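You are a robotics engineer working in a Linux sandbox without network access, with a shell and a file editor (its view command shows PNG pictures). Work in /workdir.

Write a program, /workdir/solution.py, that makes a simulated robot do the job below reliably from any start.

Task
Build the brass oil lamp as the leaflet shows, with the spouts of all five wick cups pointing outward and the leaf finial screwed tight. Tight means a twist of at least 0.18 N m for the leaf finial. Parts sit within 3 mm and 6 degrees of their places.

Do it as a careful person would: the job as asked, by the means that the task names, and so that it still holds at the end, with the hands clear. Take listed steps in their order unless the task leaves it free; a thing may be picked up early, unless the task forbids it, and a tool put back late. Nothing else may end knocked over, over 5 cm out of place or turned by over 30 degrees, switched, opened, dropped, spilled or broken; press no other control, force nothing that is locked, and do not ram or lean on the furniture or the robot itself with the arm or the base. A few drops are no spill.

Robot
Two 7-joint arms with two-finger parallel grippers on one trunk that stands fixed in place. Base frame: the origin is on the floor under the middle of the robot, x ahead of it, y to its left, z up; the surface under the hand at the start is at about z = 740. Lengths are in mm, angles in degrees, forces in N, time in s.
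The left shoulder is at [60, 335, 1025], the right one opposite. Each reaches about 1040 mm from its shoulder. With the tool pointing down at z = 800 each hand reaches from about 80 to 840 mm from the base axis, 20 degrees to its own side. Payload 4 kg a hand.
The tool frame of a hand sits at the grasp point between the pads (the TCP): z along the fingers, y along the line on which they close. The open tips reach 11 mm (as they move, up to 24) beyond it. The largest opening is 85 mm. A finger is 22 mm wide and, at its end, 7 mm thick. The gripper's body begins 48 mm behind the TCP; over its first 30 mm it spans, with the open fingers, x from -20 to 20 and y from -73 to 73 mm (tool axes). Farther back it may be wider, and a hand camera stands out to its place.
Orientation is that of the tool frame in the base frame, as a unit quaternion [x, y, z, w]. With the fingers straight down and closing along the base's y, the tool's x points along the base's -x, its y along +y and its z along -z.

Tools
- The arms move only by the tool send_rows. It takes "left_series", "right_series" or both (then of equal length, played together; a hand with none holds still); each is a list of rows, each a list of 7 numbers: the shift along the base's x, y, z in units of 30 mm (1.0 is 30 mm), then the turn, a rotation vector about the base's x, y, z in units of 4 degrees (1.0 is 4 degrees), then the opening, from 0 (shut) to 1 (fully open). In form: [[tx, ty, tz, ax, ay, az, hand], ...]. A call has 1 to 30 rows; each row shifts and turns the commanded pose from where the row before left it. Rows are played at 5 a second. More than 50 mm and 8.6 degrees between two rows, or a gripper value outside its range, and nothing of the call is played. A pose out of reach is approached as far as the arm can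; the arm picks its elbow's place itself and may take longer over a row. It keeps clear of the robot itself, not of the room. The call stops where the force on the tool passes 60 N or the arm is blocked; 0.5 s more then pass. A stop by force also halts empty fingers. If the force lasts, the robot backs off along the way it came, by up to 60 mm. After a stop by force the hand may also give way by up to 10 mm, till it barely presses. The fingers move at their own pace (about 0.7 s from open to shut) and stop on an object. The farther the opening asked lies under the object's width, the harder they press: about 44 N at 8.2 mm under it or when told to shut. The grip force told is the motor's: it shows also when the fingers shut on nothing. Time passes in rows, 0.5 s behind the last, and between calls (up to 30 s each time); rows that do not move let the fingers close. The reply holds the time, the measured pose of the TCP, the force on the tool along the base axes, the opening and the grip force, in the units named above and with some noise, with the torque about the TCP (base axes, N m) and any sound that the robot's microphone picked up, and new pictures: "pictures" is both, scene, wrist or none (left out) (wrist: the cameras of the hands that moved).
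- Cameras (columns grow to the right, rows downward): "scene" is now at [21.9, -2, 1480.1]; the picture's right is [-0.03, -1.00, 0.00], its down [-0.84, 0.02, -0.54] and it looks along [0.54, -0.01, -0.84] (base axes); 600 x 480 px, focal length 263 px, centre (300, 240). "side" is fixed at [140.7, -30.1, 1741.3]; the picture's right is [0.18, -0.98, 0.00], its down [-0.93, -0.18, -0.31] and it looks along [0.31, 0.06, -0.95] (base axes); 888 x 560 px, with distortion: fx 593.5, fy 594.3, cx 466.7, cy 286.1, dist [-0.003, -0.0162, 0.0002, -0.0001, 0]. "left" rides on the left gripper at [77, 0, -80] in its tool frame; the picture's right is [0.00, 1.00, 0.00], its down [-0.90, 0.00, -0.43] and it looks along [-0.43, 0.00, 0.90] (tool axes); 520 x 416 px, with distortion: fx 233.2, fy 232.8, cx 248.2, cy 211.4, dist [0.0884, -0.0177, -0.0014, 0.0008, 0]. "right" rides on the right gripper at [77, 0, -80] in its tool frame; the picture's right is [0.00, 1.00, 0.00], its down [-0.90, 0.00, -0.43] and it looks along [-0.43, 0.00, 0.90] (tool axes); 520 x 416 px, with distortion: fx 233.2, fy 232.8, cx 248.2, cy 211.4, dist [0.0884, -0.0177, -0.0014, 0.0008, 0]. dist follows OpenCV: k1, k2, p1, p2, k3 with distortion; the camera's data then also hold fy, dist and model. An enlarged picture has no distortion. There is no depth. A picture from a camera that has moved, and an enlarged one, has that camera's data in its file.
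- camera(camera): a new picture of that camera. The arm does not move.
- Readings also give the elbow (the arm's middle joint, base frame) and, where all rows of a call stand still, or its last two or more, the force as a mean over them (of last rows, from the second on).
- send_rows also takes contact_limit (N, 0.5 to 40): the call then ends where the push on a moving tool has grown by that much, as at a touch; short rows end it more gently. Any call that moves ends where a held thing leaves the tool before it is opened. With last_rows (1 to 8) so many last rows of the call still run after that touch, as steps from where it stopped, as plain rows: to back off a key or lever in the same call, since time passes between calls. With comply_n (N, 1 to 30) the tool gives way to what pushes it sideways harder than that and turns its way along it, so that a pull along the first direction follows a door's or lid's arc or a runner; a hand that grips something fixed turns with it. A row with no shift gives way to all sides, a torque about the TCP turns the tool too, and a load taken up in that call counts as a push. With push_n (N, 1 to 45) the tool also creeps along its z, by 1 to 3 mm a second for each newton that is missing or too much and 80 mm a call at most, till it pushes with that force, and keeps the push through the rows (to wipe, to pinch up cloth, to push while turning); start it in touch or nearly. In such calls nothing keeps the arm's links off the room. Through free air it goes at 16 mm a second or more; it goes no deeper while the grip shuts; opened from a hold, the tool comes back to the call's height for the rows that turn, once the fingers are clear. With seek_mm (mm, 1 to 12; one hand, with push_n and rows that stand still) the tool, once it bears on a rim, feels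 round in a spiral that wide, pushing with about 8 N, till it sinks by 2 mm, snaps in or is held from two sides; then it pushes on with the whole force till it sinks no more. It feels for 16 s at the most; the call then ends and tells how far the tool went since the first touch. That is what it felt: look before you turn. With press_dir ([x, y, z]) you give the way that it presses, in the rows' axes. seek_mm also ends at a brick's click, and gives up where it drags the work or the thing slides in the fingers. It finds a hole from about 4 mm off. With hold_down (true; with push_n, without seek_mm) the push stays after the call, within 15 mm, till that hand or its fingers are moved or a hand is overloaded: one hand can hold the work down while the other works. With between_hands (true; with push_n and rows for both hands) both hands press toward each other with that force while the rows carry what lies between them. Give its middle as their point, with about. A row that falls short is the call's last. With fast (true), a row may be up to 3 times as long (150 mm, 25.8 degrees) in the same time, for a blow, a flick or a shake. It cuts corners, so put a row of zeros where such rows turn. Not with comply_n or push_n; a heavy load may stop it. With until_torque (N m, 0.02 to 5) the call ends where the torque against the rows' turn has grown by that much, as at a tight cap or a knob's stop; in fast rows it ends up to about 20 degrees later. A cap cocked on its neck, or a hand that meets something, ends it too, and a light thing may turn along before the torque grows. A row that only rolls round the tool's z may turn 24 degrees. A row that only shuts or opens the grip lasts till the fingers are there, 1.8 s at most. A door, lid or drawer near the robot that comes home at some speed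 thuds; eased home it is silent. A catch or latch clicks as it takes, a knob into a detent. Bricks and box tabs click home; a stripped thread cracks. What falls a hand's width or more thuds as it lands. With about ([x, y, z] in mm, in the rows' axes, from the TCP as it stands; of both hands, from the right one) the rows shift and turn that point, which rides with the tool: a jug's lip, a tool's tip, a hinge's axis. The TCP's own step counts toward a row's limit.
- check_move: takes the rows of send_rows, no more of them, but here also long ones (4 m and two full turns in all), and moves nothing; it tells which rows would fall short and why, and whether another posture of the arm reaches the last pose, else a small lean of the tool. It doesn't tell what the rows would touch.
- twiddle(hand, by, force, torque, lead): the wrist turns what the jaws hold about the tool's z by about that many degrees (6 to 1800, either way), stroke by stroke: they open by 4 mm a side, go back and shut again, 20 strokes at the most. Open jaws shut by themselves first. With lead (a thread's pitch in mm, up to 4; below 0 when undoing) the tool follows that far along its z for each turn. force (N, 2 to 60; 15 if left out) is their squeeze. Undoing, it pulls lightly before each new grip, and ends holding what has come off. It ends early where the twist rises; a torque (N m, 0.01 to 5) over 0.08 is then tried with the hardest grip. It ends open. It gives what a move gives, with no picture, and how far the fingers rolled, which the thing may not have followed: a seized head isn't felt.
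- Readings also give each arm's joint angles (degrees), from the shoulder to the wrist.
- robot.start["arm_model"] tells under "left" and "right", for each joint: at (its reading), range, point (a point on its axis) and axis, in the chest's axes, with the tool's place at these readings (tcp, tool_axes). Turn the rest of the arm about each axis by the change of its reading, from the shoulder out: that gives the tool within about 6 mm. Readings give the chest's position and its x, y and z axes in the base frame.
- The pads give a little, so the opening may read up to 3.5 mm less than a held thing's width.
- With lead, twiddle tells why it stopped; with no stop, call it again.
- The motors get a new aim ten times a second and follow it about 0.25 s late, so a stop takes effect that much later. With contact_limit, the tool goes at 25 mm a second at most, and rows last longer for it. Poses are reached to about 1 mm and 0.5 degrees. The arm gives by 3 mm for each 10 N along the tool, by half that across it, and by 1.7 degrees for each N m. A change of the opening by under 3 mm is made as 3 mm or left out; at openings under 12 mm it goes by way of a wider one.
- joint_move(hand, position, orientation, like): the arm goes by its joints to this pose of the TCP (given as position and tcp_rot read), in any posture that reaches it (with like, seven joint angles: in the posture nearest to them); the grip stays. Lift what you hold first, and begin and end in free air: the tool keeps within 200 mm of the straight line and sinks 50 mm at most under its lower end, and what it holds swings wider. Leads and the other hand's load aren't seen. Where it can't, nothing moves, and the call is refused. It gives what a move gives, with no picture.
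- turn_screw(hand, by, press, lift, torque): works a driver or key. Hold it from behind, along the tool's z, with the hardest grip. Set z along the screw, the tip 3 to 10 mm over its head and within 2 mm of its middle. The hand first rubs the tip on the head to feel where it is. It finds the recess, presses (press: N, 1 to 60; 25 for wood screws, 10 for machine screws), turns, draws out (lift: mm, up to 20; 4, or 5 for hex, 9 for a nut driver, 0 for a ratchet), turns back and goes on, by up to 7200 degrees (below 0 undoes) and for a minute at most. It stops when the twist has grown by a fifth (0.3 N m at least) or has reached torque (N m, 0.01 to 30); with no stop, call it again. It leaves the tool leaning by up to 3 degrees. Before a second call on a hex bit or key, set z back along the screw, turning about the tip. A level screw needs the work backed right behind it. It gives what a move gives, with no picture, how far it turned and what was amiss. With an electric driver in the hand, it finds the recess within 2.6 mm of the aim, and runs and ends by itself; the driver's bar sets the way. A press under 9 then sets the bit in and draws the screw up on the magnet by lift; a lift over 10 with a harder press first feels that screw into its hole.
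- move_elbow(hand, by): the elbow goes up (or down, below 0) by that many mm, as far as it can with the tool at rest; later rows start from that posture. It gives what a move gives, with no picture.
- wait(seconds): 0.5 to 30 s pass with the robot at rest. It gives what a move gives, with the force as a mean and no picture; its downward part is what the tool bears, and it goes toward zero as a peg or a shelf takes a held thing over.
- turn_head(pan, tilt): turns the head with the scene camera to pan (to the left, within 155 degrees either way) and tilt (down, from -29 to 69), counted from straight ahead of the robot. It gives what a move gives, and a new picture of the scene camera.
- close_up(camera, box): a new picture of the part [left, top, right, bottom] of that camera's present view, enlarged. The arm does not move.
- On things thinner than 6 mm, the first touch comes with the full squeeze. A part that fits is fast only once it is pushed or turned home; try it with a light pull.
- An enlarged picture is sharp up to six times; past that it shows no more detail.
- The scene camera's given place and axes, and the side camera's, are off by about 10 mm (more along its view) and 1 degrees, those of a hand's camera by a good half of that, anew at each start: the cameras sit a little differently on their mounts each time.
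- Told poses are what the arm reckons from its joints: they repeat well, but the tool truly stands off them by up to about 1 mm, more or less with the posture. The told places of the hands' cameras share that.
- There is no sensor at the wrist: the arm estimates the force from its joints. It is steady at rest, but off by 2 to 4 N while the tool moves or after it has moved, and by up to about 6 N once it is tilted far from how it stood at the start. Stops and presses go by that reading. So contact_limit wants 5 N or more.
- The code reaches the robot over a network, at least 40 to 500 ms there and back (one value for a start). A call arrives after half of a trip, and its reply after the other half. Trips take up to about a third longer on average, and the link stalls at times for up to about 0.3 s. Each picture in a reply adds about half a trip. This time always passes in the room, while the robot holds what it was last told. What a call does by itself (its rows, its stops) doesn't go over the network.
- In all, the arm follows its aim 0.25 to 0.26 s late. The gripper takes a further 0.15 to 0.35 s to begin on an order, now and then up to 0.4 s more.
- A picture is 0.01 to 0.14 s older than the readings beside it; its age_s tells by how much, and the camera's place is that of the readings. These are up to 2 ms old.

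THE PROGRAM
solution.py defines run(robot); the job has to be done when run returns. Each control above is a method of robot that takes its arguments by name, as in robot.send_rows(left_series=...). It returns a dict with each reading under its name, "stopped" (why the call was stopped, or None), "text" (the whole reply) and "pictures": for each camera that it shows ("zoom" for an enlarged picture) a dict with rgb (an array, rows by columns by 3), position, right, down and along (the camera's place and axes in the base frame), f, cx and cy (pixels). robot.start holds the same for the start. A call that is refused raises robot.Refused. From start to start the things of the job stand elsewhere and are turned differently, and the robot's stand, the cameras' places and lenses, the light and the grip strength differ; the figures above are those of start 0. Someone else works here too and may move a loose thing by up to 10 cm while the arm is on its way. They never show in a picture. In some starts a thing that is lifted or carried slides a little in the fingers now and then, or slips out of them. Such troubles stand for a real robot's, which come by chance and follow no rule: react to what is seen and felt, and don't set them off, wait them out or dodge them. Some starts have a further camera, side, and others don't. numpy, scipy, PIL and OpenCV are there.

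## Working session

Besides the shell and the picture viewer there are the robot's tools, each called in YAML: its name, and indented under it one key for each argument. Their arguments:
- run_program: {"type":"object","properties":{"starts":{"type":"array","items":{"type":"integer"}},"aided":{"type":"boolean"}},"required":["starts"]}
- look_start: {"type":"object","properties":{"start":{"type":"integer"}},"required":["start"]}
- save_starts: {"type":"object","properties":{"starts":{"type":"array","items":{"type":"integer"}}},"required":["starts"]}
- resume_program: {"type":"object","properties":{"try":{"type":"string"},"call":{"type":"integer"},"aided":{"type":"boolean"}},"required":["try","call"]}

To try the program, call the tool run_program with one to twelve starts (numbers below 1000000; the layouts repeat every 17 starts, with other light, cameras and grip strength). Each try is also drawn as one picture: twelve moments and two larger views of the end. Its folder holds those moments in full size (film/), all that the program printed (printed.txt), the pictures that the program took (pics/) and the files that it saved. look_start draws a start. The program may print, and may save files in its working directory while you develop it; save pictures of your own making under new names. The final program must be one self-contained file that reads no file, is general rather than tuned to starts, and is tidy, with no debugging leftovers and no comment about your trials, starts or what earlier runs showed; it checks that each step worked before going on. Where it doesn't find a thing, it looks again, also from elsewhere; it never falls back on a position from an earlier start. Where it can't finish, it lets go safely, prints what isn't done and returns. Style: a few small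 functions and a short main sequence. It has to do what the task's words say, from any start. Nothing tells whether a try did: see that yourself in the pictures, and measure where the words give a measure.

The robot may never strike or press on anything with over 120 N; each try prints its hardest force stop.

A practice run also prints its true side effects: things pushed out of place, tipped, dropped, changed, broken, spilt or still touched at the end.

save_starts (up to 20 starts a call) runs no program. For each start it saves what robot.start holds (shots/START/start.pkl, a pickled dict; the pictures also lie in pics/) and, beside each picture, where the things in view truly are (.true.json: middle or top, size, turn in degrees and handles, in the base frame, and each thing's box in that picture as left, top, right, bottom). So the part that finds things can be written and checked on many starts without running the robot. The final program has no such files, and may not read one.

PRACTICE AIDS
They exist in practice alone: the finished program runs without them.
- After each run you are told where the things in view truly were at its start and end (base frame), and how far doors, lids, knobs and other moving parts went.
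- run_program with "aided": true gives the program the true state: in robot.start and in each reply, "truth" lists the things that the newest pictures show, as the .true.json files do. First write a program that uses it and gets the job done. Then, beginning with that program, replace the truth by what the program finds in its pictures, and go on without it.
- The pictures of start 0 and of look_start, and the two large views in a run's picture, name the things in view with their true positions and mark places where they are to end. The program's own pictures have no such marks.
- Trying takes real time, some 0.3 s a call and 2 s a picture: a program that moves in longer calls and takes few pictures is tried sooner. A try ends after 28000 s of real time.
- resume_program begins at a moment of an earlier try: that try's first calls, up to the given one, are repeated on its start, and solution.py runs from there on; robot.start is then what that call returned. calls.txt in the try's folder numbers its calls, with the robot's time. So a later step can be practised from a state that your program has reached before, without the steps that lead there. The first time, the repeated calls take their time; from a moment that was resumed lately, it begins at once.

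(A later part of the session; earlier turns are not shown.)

```bash
cd /workdir; grep -n "" runs/028_start83/full.txt | grep -v askew | grep -i "short\|sho/\|Looking\|survey\|room\|down\|hand" | cut -c1-190 | sed -n '1,22p;44,100p'
```

```text
3:survey 114.8 tal/0:0.78 sau/0:0.85 cup/1:0.83 bea/0:0.80 sho/92:0.77 cup/65:0.77 fin/103:0.74 cup/0:0.78 bra/0:0.65 cup/1:0.79 cup/0:0.85 []
4: room [507.2  -3. ]
5:#52 t115 short/92 rL(10,10) c7 w27g0
6: loc[34] True short 0.78 l91.8 err[0. 1. 1.] t92 y69.0
7:Looking again, as the right arm could not swing: stopped (right hand): the held thing left the tool; the commanded pose is now the measured one.
9:survey 241.4 tal/0:0.78 sau/0:0.86 cup/1:0.83 bea/1:0.80 sho/109:0.76 cup/65:0.79 fin/102:0.73 cup/0:0.77 bra/0:0.67 cup/2:0.85 cup/0:0.85 []
11:#102 t241 short/109 rL(-7,10) c16 w27g1
12: loc[65] True short 0.74 l109.1 err[0.4 1.1 1.1] t109 y60.0
13: hand[66] w24.8 0.82 d[-0.1 -0.7  0.2  0.  -0.   0.2] l92.2 err[-0.4  0.3  1. ] t92 y129.0
14: down True 0.9 F[-3.   1.5  2.1]
15: loc[67] True short 0.74 l91.9 err[-0.2  0.8  0.8] t92 y130.0
16:#119 t291 short/92 lU(29,-63) c12 w27g0
17: loc[68] True short 0.77 l92.1 err[0.2 0.2 0.4] t92 y130.0
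18:Looking again, as the left arm could not swing: stopped (left hand): the held thing left the tool; the commanded pose is now the measured one.
20:survey 552.8 tal/0:0.78 sau/0:0.86 cup/2:0.82 bea/0:0.80 cup/65:0.76 fin/102:0.71 cup/0:0.78 bra/0:0.65 cup/2:0.85 cup/0:0.84 sho/153:0.56 []
24: hand[156] w40.0 0.73 d[ 0.4  0.6  0.1  8.7 -1.7  2.3] l63.6 err[-1.2 -4.9  3.1] t64 y-178.0
25: down True -1.3 F[-1.9  1.7 -0.5]
29: hand[159] w41.4 0.91 d[-0.3 -1.5 -0.2  0.  -0.  -0. ] l0.2 err[-0.3 -6.4 -0.1] t1 y180.0
30:  stop z-aim 20.4 step4 F[-2.6  1.8 -1.7] stopped in row 1 (right hand): the held 
31: down False 24.4 F[-2.6  1.8 -1.7]
32:Looking again, as the wick cup slipped out of the fingers.
34:survey 919.2 tal/0:0.77 sau/0:0.86 cup/1:0.81 bea/1:0.81 cup/1:0.88 fin/102:0.73 cup/0:0.79 bra/0:0.65 cup/2:0.85 cup/0:0.85 ['short']
129: stock ['short'] 5 cups
130: room [507.7  -2.1]
137:survey 2180.8 sau/0:0.87 bea/1:0.82 fin/1:0.60 sho/109:0.46 ['short']
138: stock ['short'] 5 cups
139:#986 t2181 short/109 rL(-2,-22) c24 w27g8
140:Looking again, as the short baluster is no longer where it was.
147:survey 2416.3 sau/0:0.86 bea/0:0.80 fin/1:0.61 sho/163:0.56 []
148: stock ['short'] 5 cups
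149:#1097 t2416 short/163 rL(-57,22) c18 w27g2
150:Looking again, as the short baluster is no longer where it was.
157:survey 2698.9 sau/0:0.86 bea/1:0.78 fin/1:0.60 ['short']
158: stock ['short'] 5 cups
159: room [507.2  -2.8]
166:survey 2935.3 sau/0:0.85 bea/1:0.81 fin/2:0.62 sho/168:0.51 ['short']
167: stock ['short'] 5 cups
168:#1330 t2935 short/168 lL(-36,43) c13 w27g1
169:Looking again, as the short baluster is no longer where it was.
176:survey 3197.9 sau/0:0.85 bea/0:0.82 fin/1:0.63 ['short']
177: stock ['short'] 5 cups
178: room [507.7  -2.2]
185:survey 3435.3 sau/0:0.86 bea/1:0.81 fin/1:0.61 sho/90:0.49 ['short']
186: stock ['short'] 5 cups
187:#1561 t3435 short/90 rL(33,3) c17 w40g6
188:Looking again, as the short baluster is no longer where it was.
195:survey 3706.4 sau/0:0.86 bea/1:0.80 fin/1:0.60 sho/87:0.43 ['short']
196: stock ['short'] 5 cups
197:#1678 t3706 short/87 rL(-45,-0) c21 w40g7
198:Looking again, as the short baluster is no longer where it was.
205:survey 3990.6 sau/0:0.84 bea/0:0.81 fin/1:0.61 ['short']
206: stock ['short'] 5 cups
207:Stopped, as no short baluster could be found and reached. Not fitted: short baluster, drip saucer, fluted bead, leaf finial
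```

```bash
cd /workdir; ls; wc -l src/*
```

```text
__pycache__
ba.py
cal0.pkl
cs.py
data0.pkl
dbg.py
dev.py
dev_solution.py
draw.py
e1.py
e2.py
ed.py
fit0.py
harness.py
lamp.py
load.py
mk.py
mkset.py
mont.py
off.py
off2.py
off3.py
ov.py
pics
prof
pure.py
rectv.py
ref.pkl
ref.py
ref2.py
ref3.py
ref4.py
res.pkl
runs
set.pkl
shots
slips.py
sm.sh
solution.py
src
start0
t.py
t1.py
t10.py
t11.py
t12.py
t13.py
t14.py
t15.py
t16.py
t2.out
t2.py
t3.py
t4.py
t5.py
t6.py
t7.py
t8.py
t9.py
tab.py
vis.py
  106 src/a_geometry.py
  195 src/b_shapes.py
  187 src/c_vision.py
  246 src/d_arm.py
  219 src/e_bench.py
  214 src/f_plan.py
  355 src/g_build.py
 1522 total
```

```bash
cd /workdir; cat src/g_build.py
```

```text
# ---------------------------------------------------------------- handling the parts

def spins(kind):
    """Small turns about a part's axis, as far as they can be told apart."""
    return [pose(spin=spin) for spin in (range(-15, 16, 3) if kind in UNROUND else [0])]


def look_at(arm, kind, T, margin):
    shape = SHAPE[kind]
    return arm.look(carry(T, shape.middle), max(shape.radius, shape.height / 2) + margin)


def clasp(arm, T, grasp):
    """Goes down to a tool pose and shuts the fingers on what is there."""
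    arm.go(shifted(T, 35 * UP), within=0.8)
    if arm.sink(T[2, 3], 4):
        if arm.T[2, 3] > T[2, 3] + 2.5:
            raise Trouble("the fingers met something on their way down")
        arm.play([[0, 0, 1.5, 0, 0, 0]])
    arm.grip(0)
    if abs(arm.width + 1 - grasp.width) > 4:
        width = arm.width
        arm.grip(grasp.opening)
        raise Trouble(f"the fingers shut to {width:.0f} mm on a width of {grasp.width} mm")


def in_hand(arm, kind, G):
    """Measures how a part sits in the fingers: the tool's pose in the part's frame."""
    if not arm.holds():
        raise Trouble(f"the {KINDS[kind].title} slipped out of the fingers")
    view, best = look_at(arm, kind, arm.T @ inv(G), 12), Part(kind, None, 0.0)
    for tilts, reach, slack in (([0], 3, 0.01), ([0], 3, 3), (range(-45, 46, 5), 15, 3)):
        poses = [arm.T @ pose(tilt=tilt) @ inv(G) @ spin for tilt in tilts for spin in spins(kind)]
        seen = search(view, kind, poses, reach, (2, 2, 2, slack, slack, 3), view.camera[:3, 2])
        best = seen if seen.score > best.score + 0.05 else best
    if best.score < 0.38:
        raise Trouble(f"the {KINDS[kind].title} does not sit in the fingers as it should")
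    return inv(best.T) @ arm.T


def sight(arm, name, T):
    """Measures where the rod's tip or a peg stands, which must be close to where it is thought to."""
    view, thought = arm.look(carry(T, SHAPE[name].middle), 30), Part(name, T)
    fits = [refine(view, name, shifted(T, [x, y, 0]), (3, 3, 0.5, 0.3, 0.3, 0.01))
            for x, y in product((-4, -2, 0, 2, 4), repeat=2)]
    seen = max(fits, key=lambda fit: fit.score - thought.deviation(fit.T)[0] / 50)
    if seen.score < 0.48:
        raise Trouble("the lamp is not where it was")
    return seen.middle


def line_up(arm, entry):
    """Goes across to over a tool pose, and down to just above it."""
    arm.go(shifted(entry, UP * (arm.T - entry)[2, 3]))
    arm.go(shifted(entry, 6 * UP), 15, within=0.7)


def thread_on(arm, entry, seat):
    """Lowers the held part over the rod or a peg, from one tool pose to another; says if it got there."""
    line_up(arm, entry)
    if not (arm.sink(max(entry[2, 3] - 6, seat[2, 3] + 3), 1.2) or arm.sink(seat[2, 3] + 5, 5, 12)):
        arm.sink(seat[2, 3] - 2.5, 1.0, 8)
    return abs(arm.T[2, 3] - seat[2, 3]) < 3


def set_down(arm, T):
    """Lowers the held part to the table at a tool pose; says if it got there."""
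    arm.go(shifted(T, 25 * UP), within=1.5)
    if not arm.sink(T[2, 3] + 4, 4):
        arm.sink(T[2, 3] - 1.5, 1.0, 8)
    return arm.T[2, 3] < T[2, 3] + 6


def put_back(arm, T):
    """Lowers what the hand holds to the tool pose at which it was taken, or else until it rests where it is."""
    with suppress(Trouble):
        arm.travel(shifted(T, HOVER * UP))
    arm.sink(T[2, 3] - 1.5, 2, 8)


def release(arm, opening):
    arm.grip(opening)
    arm.line(shifted(arm.T, HOVER * UP), 15)


def tighten(arm):
    """Turns the held finial on slowly, farther while it bears too small a twist, and lets go; says if it is tight."""
    for degrees in (8, 14, 20):
        arm.grip(0)
        arm.roll(degrees, 1.1)
        held = arm.rest()
        arm.grip(44)
        twist = held - arm.rest()
        if not TIGHT / 2 < twist <= TIGHT:
            break
    return twist > TIGHT


def screw_on(arm, entry, seat):
    """Sets the held finial on the rod and turns it by half turns until it is tight; says if it got onto the rod."""
    line_up(arm, entry)
    arm.sink(entry[2, 3] - 9, 1.0, 6)
    if arm.T[2, 3] > entry[2, 3] - 2 or not arm.holds():
        return False
    start = bearing(arm.T[:3, 0])
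    while arm.width > 0.6 and arm.T[2, 3] > seat[2, 3] - 4:
        if not arm.roll(wrap(bearing(arm.T[:3, 0]) - start + 90) + 90, until_torque=TIGHT + 0.05):
            arm.grip(44)
            arm.roll(-180)
            arm.play([[0, 0, -PITCH / 2, 0, 0, 0]])
        elif tighten(arm):
            return True
        arm.grip(0)
    arm.grip(44)
    raise Stuck("the finial does not get tight")


class Builder(Planner):
    """Carries the moves out and deals with what goes wrong."""

    def locate(self, arm, part):
        """Measures a loose part again from where the hand stands; says whether it lies as was thought."""
        view, floor = look_at(arm, part.kind, part.T, 25), self.floor(part.middle)
        seen = search(view, part.kind, [part.T @ spin for spin in spins(part.kind)], 12, (3, 3, 2, 4, 4, 4))
        other = self.identify(view, part.middle, [part.kind])
        if evidence(view, other) > 1.15 * evidence(view, seen):
            seen = other
        if lean(seen.T) < 6 and abs(seen.T[2, 3] - floor) < 4:
            upright = pose([*seen.middle[:2], floor], bearing(seen.T[:3, 0]))
            stood = search(view, seen.kind, [upright], 3, (2, 2, 1, 0.01, 0.01, 2))
            seen = stood if stood.score > 0.9 * seen.score else seen
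        shift, tilt, spin = part.deviation(seen.T)
        as_thought = seen.kind == part.kind and shift < 6 and tilt < 8 and (abs(spin) < 10 or not seen.spin_matters)
        if seen.score < (0.36 if as_thought else 0.45):
            raise Trouble(f"the {KINDS[part.kind].title} is no longer where it was")
        part.T = seen.T @ pose(spin=-spin) if as_thought and not seen.spin_matters else levelled(seen).T
        part.kind, part.score = seen.kind, seen.score
        return as_thought

    def seat_seen(self, arm, kind, seat):
        """A seat's pose, put right by the sight of its peg or the rod's tip."""
        if kind == "cup":
            peg = sight(arm, "seat", shifted(seat, -5 * UP))
            return pose([*peg[:2], seat[2, 3]], bearing(peg - self.foot.middle))
        return shifted(seat, (sight(arm, "tip", self.foot.T) - seat[:3, 3]) * [1, 1, 0])

    def deliver(self, move):
        """Takes the held part to its target, or to another if it has slid in the fingers; gives the move as made."""
        arm, part = move.arm, move.part
        arm.line(shifted(arm.T, HOVER * UP), 15)
        for _ in range(4):
            G, target = move.grasp.G, move.target
            over = sighting_pose(part.kind, target, G) if move.goal == SEAT else shifted(target @ G, HOVER * UP)
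            arm.travel(over, self.carrying_height(move, over))
            G = in_hand(arm, part.kind, G)
            shift, tilt, spin = Part(part.kind, inv(move.grasp.G)).deviation(inv(G))
            if shift > 5 or tilt > 8:
                options = [(part, goal, 18 * goal) for goal in range(move.goal, LYING + 1)]
                move = self.choose(options, held=(arm, replace(move.grasp, G=G)))
                if move is None:
                    break
                continue
            target = target @ pose(spin=spin)
            if move.goal != SEAT:
                arrived = set_down(arm, target @ G)
            else:
                target = self.seat_seen(arm, part.kind, target)
                put_on = screw_on if part.kind == "finial" else thread_on
                arrived = put_on(arm, at_entry(part.kind, target) @ G, target @ G)
            if arrived:
                return replace(move, target=target @ pose(spin=Part(part.kind, target).deviation(arm.T @ inv(G))[2]))
            arm.line(shifted(arm.T, UP * (over - arm.T)[2, 3]), 6)
        raise Trouble(f"the {KINDS[part.kind].title} did not get to its place")

    def askew(self, cup):
        """By how much the spout of a cup in some pose misses the way out from the lamp's middle."""
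        return wrap(bearing(cup[:3, 0]) - bearing(cup[:3, 3] - self.foot.middle))

    def turn_outward(self, move):
        """Turns the held cup on its peg until its spout points outward; gives the move as made."""
        arm = move.arm
        cup = arm.T @ inv(in_hand(arm, "cup", move.grasp.G))
        arm.roll(self.askew(cup), 2, about=(cup - arm.T)[:3, 3].tolist())
        return replace(move, target=pose([*cup[:2, 3], move.target[2, 3]], bearing(cup[:3, 0]) - self.askew(cup)))

    def inspect(self, arm, part):
        """Looks at a part that was felt to be seated; if it is seen to sit wrongly it counts as loose again."""
        view = look_at(arm, part.kind, part.T, 20)
        seen = search(view, part.kind, [part.T @ spin for spin in spins(part.kind)], 8, (2, 2, 1, 2, 2, 3))
        shift, tilt, spin = part.deviation(seen.T)
        outward = part.kind != "cup" or abs(self.askew(seen.T)) < 3.2
        part.fitted = seen.score < 0.55 or (shift < 4 and tilt < 7 and outward)
        part.T = part.T @ pose(spin=spin * (seen.score > 0.45)) if part.fitted else seen.T
        if part.kind == "finial" and not part.fitted:
            raise Stuck("the finial is tight but not on its seat")

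    def carry_out(self, move):
        arm, part, grasp = self.take(move.arm), move.part, move.grasp
        arm.grip(grasp.opening)
        arm.travel(shifted(part.T @ grasp.G, HOVER * UP))
        if not self.locate(arm, part):
            return
        clasp(arm, part.T @ grasp.G, grasp)
        picked, handle = arm.T, self.turn_outward if move.goal == SEAT and on_peg(part, move.target) else self.deliver
        try:
            move = handle(replace(move, grasp=replace(grasp, G=inv(part.T) @ picked)))
        except Trouble:
            if arm.holds():
                put_back(arm, picked)
            release(arm, grasp.opening)
            raise
        release(arm, grasp.opening)
        part.T, part.laid = move.target, move.goal == LYING
        (self.inspect if move.goal == SEAT else self.locate)(arm, part)

    def check_seat(self, arm, kind):
        """Looks whether a part has fallen down the rod; gives it if it rests there short of being fitted."""
        seat = Part(kind, self.seats(kind)[0])
        poses = [seat.T @ pose(lift * UP, spin) for lift in (0, 7) for spin in KINDS[kind].rests[0]]
        seen = search(look_at(arm, kind, seat.T, 25), kind, poses, 2, (1, 1, 2, 1, 1, 3))
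        shift, _, spin = seat.deviation(seen.T)
        if seen.score > 0.5 and shift < 3 and kind != "finial":
            self.parts.append(Part(kind, seat.T @ pose(spin=spin), seen.score, fitted=True))
        elif seen.score > 0.5:
            yield seen

    def check_cups(self):
        """Looks from above how the bracket is turned and which pegs bear a cup; gives the cups that sit askew."""
        bracket, = self.fitted("bracket")
        arm = next(self.viewers(bracket.middle, (88, 76, 64, 52), 320))
        if not self.fitted("saucer"):
            poses = [bracket.T @ pose(spin=spin) for spin in range(-36, 36, 4)]
            seen = search(arm.look(bracket.middle, 100), "bracket", poses, 5, (2, 2, 0.5, 0.1, 0.1, 3))
            bracket.T = bracket.T @ pose(spin=bracket.deviation(seen.T)[2] * (seen.score > 0.3))
        self.parts = [part for part in self.parts if part not in self.fitted("cup")]
        for T in self.seats("cup"):
            view = look_at(arm, "cup", T, 20)
            cup = search(view, "cup", [T @ pose(spin=spin) for spin in range(0, 360, 6)], 8, (2, 2, 1, 2, 2, 3))
            peg = search(view, "seat", [shifted(T, -5 * UP)], 6, (2, 2, 0.5, 0.3, 0.3, 0.01))
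            if cup.score > 0.6 and abs(self.askew(cup.T)) > 4.2:
                yield cup
            elif evidence(view, cup) > evidence(view, peg):
                self.parts.append(Part("cup", T, cup.score, fitted=True))

    def take_stock(self):
        """Looks over the lamp and the table again."""
        arm, kind = self.find_lamp(), self.lacking()[0]
        on_lamp = [] if kind == "cup" else list(self.check_seat(arm, kind))
        self.survey(on_lamp + (list(self.check_cups()) if self.fitted("bracket") else []))

    def attempt(self, move):
        """Carries a move out; where it goes wrong, takes stock."""
        try:
            self.carry_out(move)
        except Trouble as trouble:
            print(f"Looking again, as {trouble}.")
            self.failed.append(move.part.T @ move.grasp.G)
            self.take_stock()

    def get_bearings(self):
        for arm in self.arms:
            arm.park()
        for tries_left in (2, 1, 0):
            try:
                self.overview()
                for arm in self.arms:
                    self.calibrate(arm)
                return self.survey()
            except Trouble:
                if not tries_left:
                    raise
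                for arm in self.arms:
                    arm.park()

    def slide_lamp(self, move):
        """Takes the lamp by its rod and moves it just over the felt."""
        arm, G = self.take(move.arm), move.grasp.G
        arm.grip(move.grasp.opening)
        arm.travel(shifted(self.foot.T @ G, HOVER * UP))
        with suppress(Trouble):
            sight(arm, "tip", self.foot.T)
            clasp(arm, self.foot.T @ G, move.grasp)
            if not (arm.line(shifted(arm.T, 12 * UP), 4) or arm.line(shifted(move.target @ G, 7 * UP), 8)):
                arm.line(move.target @ G, 2)
            self.shift_lamp(arm.T @ inv(G))
        release(arm, move.grasp.opening)

    def make_room(self, wanted=()):
        """Moves the lamp if it stands badly for the work or in the way of wanted parts."""
        for _ in range(4):
            spot = self.foot_spot(wanted)
            move = apart(spot, self.foot.middle) > 1 and self.plan(self.foot, UPRIGHT, targets=[(0, pose(spot))])
            if not move:
                return
            self.slide_lamp(move)
            self.find_lamp()

    def lay_out(self):
        for _ in range(16):
            move = self.tidying_move()
            if move is None:
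                return
            self.attempt(move)

    def lacking(self):
        return [kind for kind in ORDER if len(self.fitted(kind)) < KINDS[kind].count]

    def assemble(self):
        """Puts on the lamp, in the leaflet's order, the parts that it lacks."""
        most, setbacks = 0, 0
        while self.lacking():
            kind = self.lacking()[0]
            move = self.next_move(kind)
            if move:
                self.attempt(move)
            count = sum(part.fitted for part in self.parts)
            most, setbacks = (count, 0) if count > most else (most, setbacks + (1 if move else 4))
            if setbacks > 24:
                raise Trouble(f"no {KINDS[kind].title} could be {'fitted' if move else 'found and reached'}")
            if not move or setbacks % 4 == 3:
                self.make_room(self.loose(kind))
                self.take_stock()

    def touch_up(self):
        """Looks over the cups of the built lamp, and puts right any that has been turned or lost since."""
        for _ in range(3):
            self.parts = [part for part in self.parts if part.fitted]
            askew = list(self.check_cups())
            if not self.lacking():
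                return
            self.parts += askew
            self.assemble()

    def withdraw(self):
        """Sets down whatever a hand still holds, and takes both hands away."""
        for arm in self.arms:
            if arm.holds():
                arm.sink(TABLE + 25, 2, 8)
                release(arm, min(arm.width + 16, 85))
            with suppress(Trouble):
                arm.park()


def run(robot):
    builder = Builder(robot)
    try:
        builder.get_bearings()
        builder.make_room()
        builder.lay_out()
        builder.assemble()
        builder.touch_up()
        print("The lamp is built.")
    except Exception as error:
        print(f"Stopped, as {error}. Not fitted:", ", ".join(KINDS[kind].title for kind in builder.lacking()))
    builder.withdraw()
```

```bash
cd /workdir; cat src/a_geometry.py src/b_shapes.py
```

```text
"""Builds the brass oil lamp.

Every part is found by laying its model on the edges in the hand cameras' pictures. A part that lies or leans is
first stood up on the felt. Each is measured again in the hand, guided down to its seat, and checked there.
Poses are 4 x 4 matrices; lengths are in mm, angles in degrees.
"""
from contextlib import suppress
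from dataclasses import dataclass, replace
from functools import lru_cache
from itertools import product

import cv2
import numpy as np
from numpy.linalg import inv, norm
from scipy.optimize import least_squares
from scipy.spatial.transform import Rotation

ORIGIN, UP = np.zeros(3), np.array([0.0, 0.0, 1.0])
TABLE, FELT = 740.0, 750.0          # heights of the table top and of the board on it
BOARD = np.array([150.0, 380.0])    # half the board's depth and width
ROD_TOP = 194.0                     # height of the lamp's foot with its rod
TRAVEL = 1035.0                     # height of the TCP at which hand and load clear the lamp
HOVER = 65.0                        # height over a grasp from which the hand has its last look
PITCH = 1.25                        # of the rod's thread
TIGHT = 0.25                        # N m: the twist that the finial needs, and a margin for the reading's error


class Trouble(Exception):
    """A step did not work."""


class Stuck(Exception):
    """A step did not work and cannot be tried again."""


# ---------------------------------------------------------------- geometry

def unit(v):
    return v / np.maximum(norm(v, axis=-1, keepdims=True), 1e-9)


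def heading(degrees):
    return np.array([np.cos(np.radians(degrees)), np.sin(np.radians(degrees)), 0.0])


def bearing(v):
    return np.degrees(np.arctan2(v[1], v[0]))


def wrap(degrees):
    return (degrees + 180) % 360 - 180


def nudge(x):
    """The pose made of the shift x[:3] and the rotation vector x[3:6]."""
    T = np.eye(4)
    T[:3, :3], T[:3, 3] = cv2.Rodrigues(np.radians(np.array(x[3:6], float)))[0], x[:3]
    return T


def pose(position=ORIGIN, yaw=0.0, tilt=0.0, spin=0.0):
    """A pose whose z leans by tilt toward yaw, spun about that z."""
    return nudge([*position, 0, 0, yaw]) @ nudge([0, 0, 0, 0, tilt, 0]) @ nudge([0, 0, 0, 0, 0, spin])


def tool_pose(position, yaw, tilt=0.0):
    """The tool pointing down with its camera toward yaw, and its wrist leaning that way by tilt."""
    return pose(position, yaw, 180 + tilt, 180)


def carry(T, points):
    return np.asarray(points) @ T[:3, :3].T + T[:3, 3]


def offset(T, other):
    """The shift and the rotation vector that lead from one pose to another."""
    return np.r_[other[:3, 3] - T[:3, 3], Rotation.from_matrix(other[:3, :3] @ T[:3, :3].T).as_rotvec(degrees=True)]


def close_to(T, other, distance, angle):
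    move = offset(T, other)
    return norm(move[:3]) < distance and norm(move[3:]) < angle


def shifted(T, by):
    return pose(by) @ T


def lean(T):
    return np.degrees(np.arccos(np.clip(T[2, 2], -1, 1)))


def apart(a, b):
    """The level distance between two points."""
    return norm((np.asarray(a) - b)[..., :2], axis=-1)


def corners_of(boxes):
    return np.where(list(product((False, True), repeat=3)), boxes[:, 1:], boxes[:, :1]).reshape(-1, 3)


def pierces(points, ways, boxes):
    """Whether the ray from each point along its way meets one of the boxes, given as (lowest, highest corner)."""
    ways = np.where(abs(ways) < 1e-9, 1e-9, ways).reshape(-1, 3).T[:, None]
    low, high = (boxes.transpose(1, 2, 0).copy()[..., None] - points.T.copy()[:, None]) / ways
    return (np.maximum(np.minimum(low, high).max(0), 0) <= np.maximum(low, high).min(0)).any(0)
# ---------------------------------------------------------------- the parts

class Shape:
    """A solid of turned bodies and flat plates; z runs up its axis from the middle of its base."""

    def __init__(self, bodies, plates=(), spout=False, step=1.2):
        self.step, self.spout = step, spout
        self.wick = np.vstack([self._spaced(a, b) for a, b in zip(WICK, WICK[1:])]) if spout else None
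        bodies = [(np.array(profile, float), centre) for profile, centre in bodies]
        self.rims = np.vstack([r for body in bodies for r in self._circles(*body)]
                              + [r for plate in plates for r in self._plate(*plate)])
        self.flanks = np.vstack([f for body in bodies for f in self._flanks(*body)])
        if spout:
            self.rims = np.vstack([self.rims] + [[r, 0, z, dr, 0, dz, 0.5 * dz, 0.8, -0.4, 0.5 * dz, -0.8, -0.4, 0]
                                                 for r, z, dr, dz in self.flanks[self.flanks[:, 1] > 16, :4]])
        points, ahead = self._flare(self.rims[:, :3]), self._flare(self.rims[:, :3] + 0.1 * self.rims[:, 3:6])
        self.rims[:, :3], self.rims[:, 3:6] = points, unit(ahead - points)
        self.radius, self.height = apart(points, ORIGIN).max(), points[:, 2].max()
        self.middle = UP * (self.height + points[:, 2].min()) / 2
        self.cloud = np.vstack([points[::3]] + [f[4:] + f[1] * UP + f[0] * heading(a)
                                                for f in self.flanks[::4] for a in range(0, 360, 30)])
        across = np.arange(-self.radius - 2, self.radius + 2, 0.5) + 0.25
        self.solid = np.zeros((len(across), len(across), int(2 * self.height) + 8), bool)
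        for profile, centre in bodies:
            section = np.zeros((2 * len(across), self.solid.shape[2]), np.uint8)
            cv2.fillPoly(section, [np.int32(profile[:, ::-1] * 16 + [28, -4])], 1, shift=3)
            self.solid |= (section > 0)[np.int32(2 * np.hypot(across[:, None] - centre[0], across - centre[1]))]

    def _spaced(self, a, b):
        n = max(1, round(norm(b - a) / self.step))
        return a + (b - a) * (np.arange(n)[:, None] + 0.5) / n

    def _circles(self, profile, centre):
        """Rows of point, direction, the normals of the two faces that meet there, and whether they make a crease."""
        normals = unit(np.roll(profile, -1, 0) - profile)[:, ::-1] * [1, -1]
        for (r, z), before, after in zip(profile, np.roll(normals, 1, 0), normals):
            out = heading_rows(np.linspace(0, 2 * np.pi, int(2 * np.pi * r / self.step), endpoint=False))
            yield np.c_[centre + r * out + z * UP, np.cross(UP, out), before[0] * out + before[1] * UP,
                        after[0] * out + after[1] * UP, np.full(len(out), before @ after < 0.76)]

    def _plate(self, corners, half, place):
        corners, R = np.c_[corners, np.zeros(len(corners))], place[:3, :3]
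        for (a, b), face in product(zip(corners, np.roll(corners, -1, 0)), (UP, -UP)):
            points, along = carry(place, self._spaced(a, b) + half * face), unit(b - a)
            yield np.c_[points, np.tile([*R @ along, *R @ face, *R @ np.cross(along, UP), 1], (len(points), 1))]
        for a, b, c in zip(np.roll(corners, 1, 0), corners, np.roll(corners, -1, 0)):
            points = carry(place, self._spaced(b - half * UP, b + half * UP))
            sides = np.cross(unit(np.diff([a, b, c], axis=0)), UP)
            yield np.c_[points, np.tile([*R @ UP, *R @ sides[0], *R @ sides[1], 0], (len(points), 1))]

    def _flanks(self, profile, centre):
        """Rows of radius, height, slope and centre along a body's outer faces."""
        for a, b in zip(profile, np.roll(profile, -1, 0)):
            if b[1] > a[1]:
                places = self._spaced(a, b)
                yield np.c_[places, np.tile([*unit(b - a), *centre], (len(places), 1))]

    def _flare(self, points):
        """Draws a cup's wall out into its spout, along x."""
        grow = 9 * np.exp(-(bearing(points.T) / 17) ** 2) * np.interp(points[:, 2], [15, 28], [0, 1]) ** 1.7
        return points + self.spout * grow[:, None] * unit(points * [1, 1, 0])

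    def outline(self, eye):
        """The edge points that show from eye, and the edges' directions there."""
        point, along, before, after = np.split(self.rims[:, :12], 4, axis=1)
        facing = [((eye - point) * n).sum(1) > 0 for n in (before, after)]
        keep = (facing[0] != facing[1]) | (facing[0] & (self.rims[:, 12] > 0))
        found = [(point[keep], along[keep], unit(before + after)[keep])]
        r, z, dr, dz, centre = np.split(self.flanks, [1, 2, 3, 4], axis=1)
        cosine = (r - dr / dz * (z - eye[2]))[:, 0] / (apart(eye, centre) + 1e-9)
        for side in (1, -1):
            out = heading_rows(np.radians(bearing((eye - centre).T)) + side * np.arccos(np.clip(cosine, -1, 1)))
            rows = self._flare(r * out + z * UP) + centre, dr * out + dz * UP, dz * out - dr * UP
            found.append([row[np.abs(cosine) < 1] for row in rows])
            if self.spout:
                course, toward = unit(np.gradient(self.wick, axis=0)), unit(eye - self.wick)
                found.append((self.wick + side * 1.4 * unit(np.cross(course, toward)), course, toward))
        point, along, outward = map(np.vstack, zip(*found))
        steps = np.geomspace(0.6, 2 * self.radius + self.height, 36)[:, None, None]
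        rays = point + 0.9 * outward + steps * unit(eye - point)
        cells = np.clip(np.int32(2 * (rays + [self.radius, self.radius, 0] + 2)), 0, np.array(self.solid.shape) - 1)
        free = ~self.solid[cells[..., 0], cells[..., 1], cells[..., 2]].any(0)
        return point[free], along[free]


def heading_rows(radians):
    return np.c_[np.cos(radians), np.sin(radians), np.zeros(len(radians))]


# Profiles as (radius, height), anticlockwise.
BORE = [(4.5, 1.2), (5.7, 0)]
ROD_END = [(4, 192.5), (2.8, 194), (0, 194)]
PROFILE = dict(
    foot=[(0, 0), (60, 0), (60, 5), (41, 15.3), (17, 26), (17, 30), (4, 30)] + ROD_END,
    tall=BORE + [(17, 0), (17, 4), (9.5, 8), (17.5, 19), (17.5, 29), (9.5, 43), (15, 47), (15, 50), (4.5, 50)],
    short=BORE + [(14.5, 0), (14.5, 3), (8.5, 7), (8.5, 12), (13.5, 20), (13.5, 29), (8.8, 35), (12, 40), (4.5, 40)],
    bead=BORE + [(10.5, 0), (13.4, 4), (13.4, 12), (10.5, 16), (4.5, 16)],
    saucer=BORE + [(28, 0), (35.6, 3.8), (42, 12.9), (40.7, 13.6), (34.6, 5), (27.5, 1.4), (12, 1.4), (12, 26),
                   (4.5, 26)],
    cup=[(0, 10), (3.4, 10), (3.4, 1), (4.5, 0), (11, 0), (11, 3), (8, 6), (8, 11), (18, 16), (20.5, 20), (21, 28),
         (19.7, 28), (19.2, 20), (17, 17), (8, 13), (0, 13)],
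    finial=[(0, 12), (4, 12), (4, 1.2), (5.3, 0), (13, 0), (13, 9), (9, 15), (4.8, 19.3), (0, 21.5)],
    hub=BORE + [(16, 0), (16, 6), (13.5, 8.2), (13.5, 20), (4.5, 20)],
    seat=[(0, 0), (10.8, 0), (10.8, 4.7), (2.9, 4.7), (2.9, 13.7), (1.6, 15), (0, 15)])
WICK = np.array([(-4, 0, 16), (10, 0, 16.3), (20, 0, 21.2), (27.5, 0, 29)])
LEAF = [(4.6, 19), (13.4, 25.6), (15, 34), (9, 45.5), (0, 56), (-9, 45.5), (-15, 34), (-13.4, 25.6), (-4.6, 19)]
ARM = [(16, -3.7), (52, -3.7), (52, 3.7), (16, 3.7)]
PEGS = [pose(62 * heading(a), a) for a in range(0, 360, 72)]


def model(name):
    if name == "bracket":
        return Shape([(PROFILE["hub"], ORIGIN)] + [(PROFILE["seat"], peg[:3, 3]) for peg in PEGS],
                     [(ARM, 1.9, pose(2.5 * UP, a)) for a in range(0, 360, 72)], step=1.8)
    if name == "finial":
        return Shape([(PROFILE[name], ORIGIN)], [(LEAF, 2.1, nudge([0, 0, 0, 90, 0, 0]))])
    if name == "tip":
        return Shape([([(0, 170), (3.9, 170), (3.9, 183.5), (4, 183.5)] + ROD_END, ORIGIN)], step=0.6)
    return Shape([(PROFILE[name], ORIGIN)], spout=name == "cup", step={"foot": 2.5, "saucer": 1.8}.get(name, 1.2))


ORDER = "tall", "bracket", "cup", "short", "saucer", "bead", "finial"      # as the leaflet has it
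SHAPE = {name: model(name) for name in ("foot", "tip", "seat") + ORDER}


@dataclass
class Hold:
    frames: list        # in the part's frame; the fingers close along y, on a band that runs along z
    width: float
    band: float
    cost: float


@dataclass
class Kind:
    title: str
    count: int
    seat: float         # height of its base on the lamp, over the foot's base
    holds: list
    rests: dict         # the leans in which it comes to rest: the spins that look different in each


def across(sides, width, low, high, cost=0, x=0):
    return Hold([pose([x, 0, (low + high) / 2], side) for side in sides], width, high - low, cost)


def lengthwise(height, band):
    return Hold([pose(height / 2 * UP, side) @ nudge([0, 0, 0, 90, 0, 0]) for side in (0, 180)], height, band, 5)


ROUND = range(0, 360, 15)
UNROUND = "bracket", "cup", "finial"
CUP_HOLDS = [across([a, -a, 180 + a, 180 - a], 42, 25, 28, a / 20) for a in (1, 10, 20, 30, 40)] + [
    across(ROUND, 22, 0, 3, 4), across([90, 270], 51, 25, 28, 12, x=4.5)]
KINDS = dict(
    foot=Kind("lamp foot", 0, 0, [across(ROUND, 8, 176, 192)], {0: [0]}),
    tall=Kind("tall baluster", 1, 30, [across(ROUND, 35, 19, 29), lengthwise(50, 16)], {0: [0], 90: [0], 180: [0]}),
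    bracket=Kind("five-armed bracket", 1, 80, [across(ROUND, 27, 10, 20)], {0: range(0, 72, 4)}),
    cup=Kind("wick cup", 5, 85, CUP_HOLDS,
             {0: range(0, 360, 20), 65: range(15, 360, 30), 180: range(0, 360, 30)}),
    short=Kind("short baluster", 1, 100, [across(ROUND, 27, 20, 29), lengthwise(40, 14)], {0: [0], 92: [0], 180: [0]}),
    saucer=Kind("drip saucer", 1, 140, [across(ROUND, 24, 12, 26)], {0: [0], 18: [0]}),
    bead=Kind("fluted bead", 1, 166, [across(ROUND, 27, 4, 12)], {0: [0], 35: [0], 90: [0], 145: [0], 180: [0]}),
    finial=Kind("leaf finial", 1, 182, [across([0, 180], 5, 30, 44), across(ROUND, 26, 1, 9), lengthwise(56, 2)],
                {0: range(0, 180, 15), 92: [90], 102: [76, 104]}))


@dataclass(eq=False)
class Part:
    kind: str
    T: np.ndarray
    score: float = 0.0
    fitted: bool = False
    laid: bool = False      # it has been laid on its side in order to be stood up

    @property
    def middle(self):
        return carry(self.T, SHAPE[self.kind].middle)

    @property
    def cloud(self):
        return carry(self.T, SHAPE[self.kind].cloud)

    @property
    def sure(self):
        return self.fitted or self.score > 0.55

    @property
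    def spin_matters(self):
        return self.kind in UNROUND and (self.kind != "finial" or lean(self.T) < 45)

    def deviation(self, T):
        """How another pose differs from this one: by the shift of its middle, the lean of its axis, and its spin."""
        relative = inv(self.T) @ T
        return norm(carry(T, SHAPE[self.kind].middle) - self.middle), lean(relative), bearing(relative[:3, 0])
```

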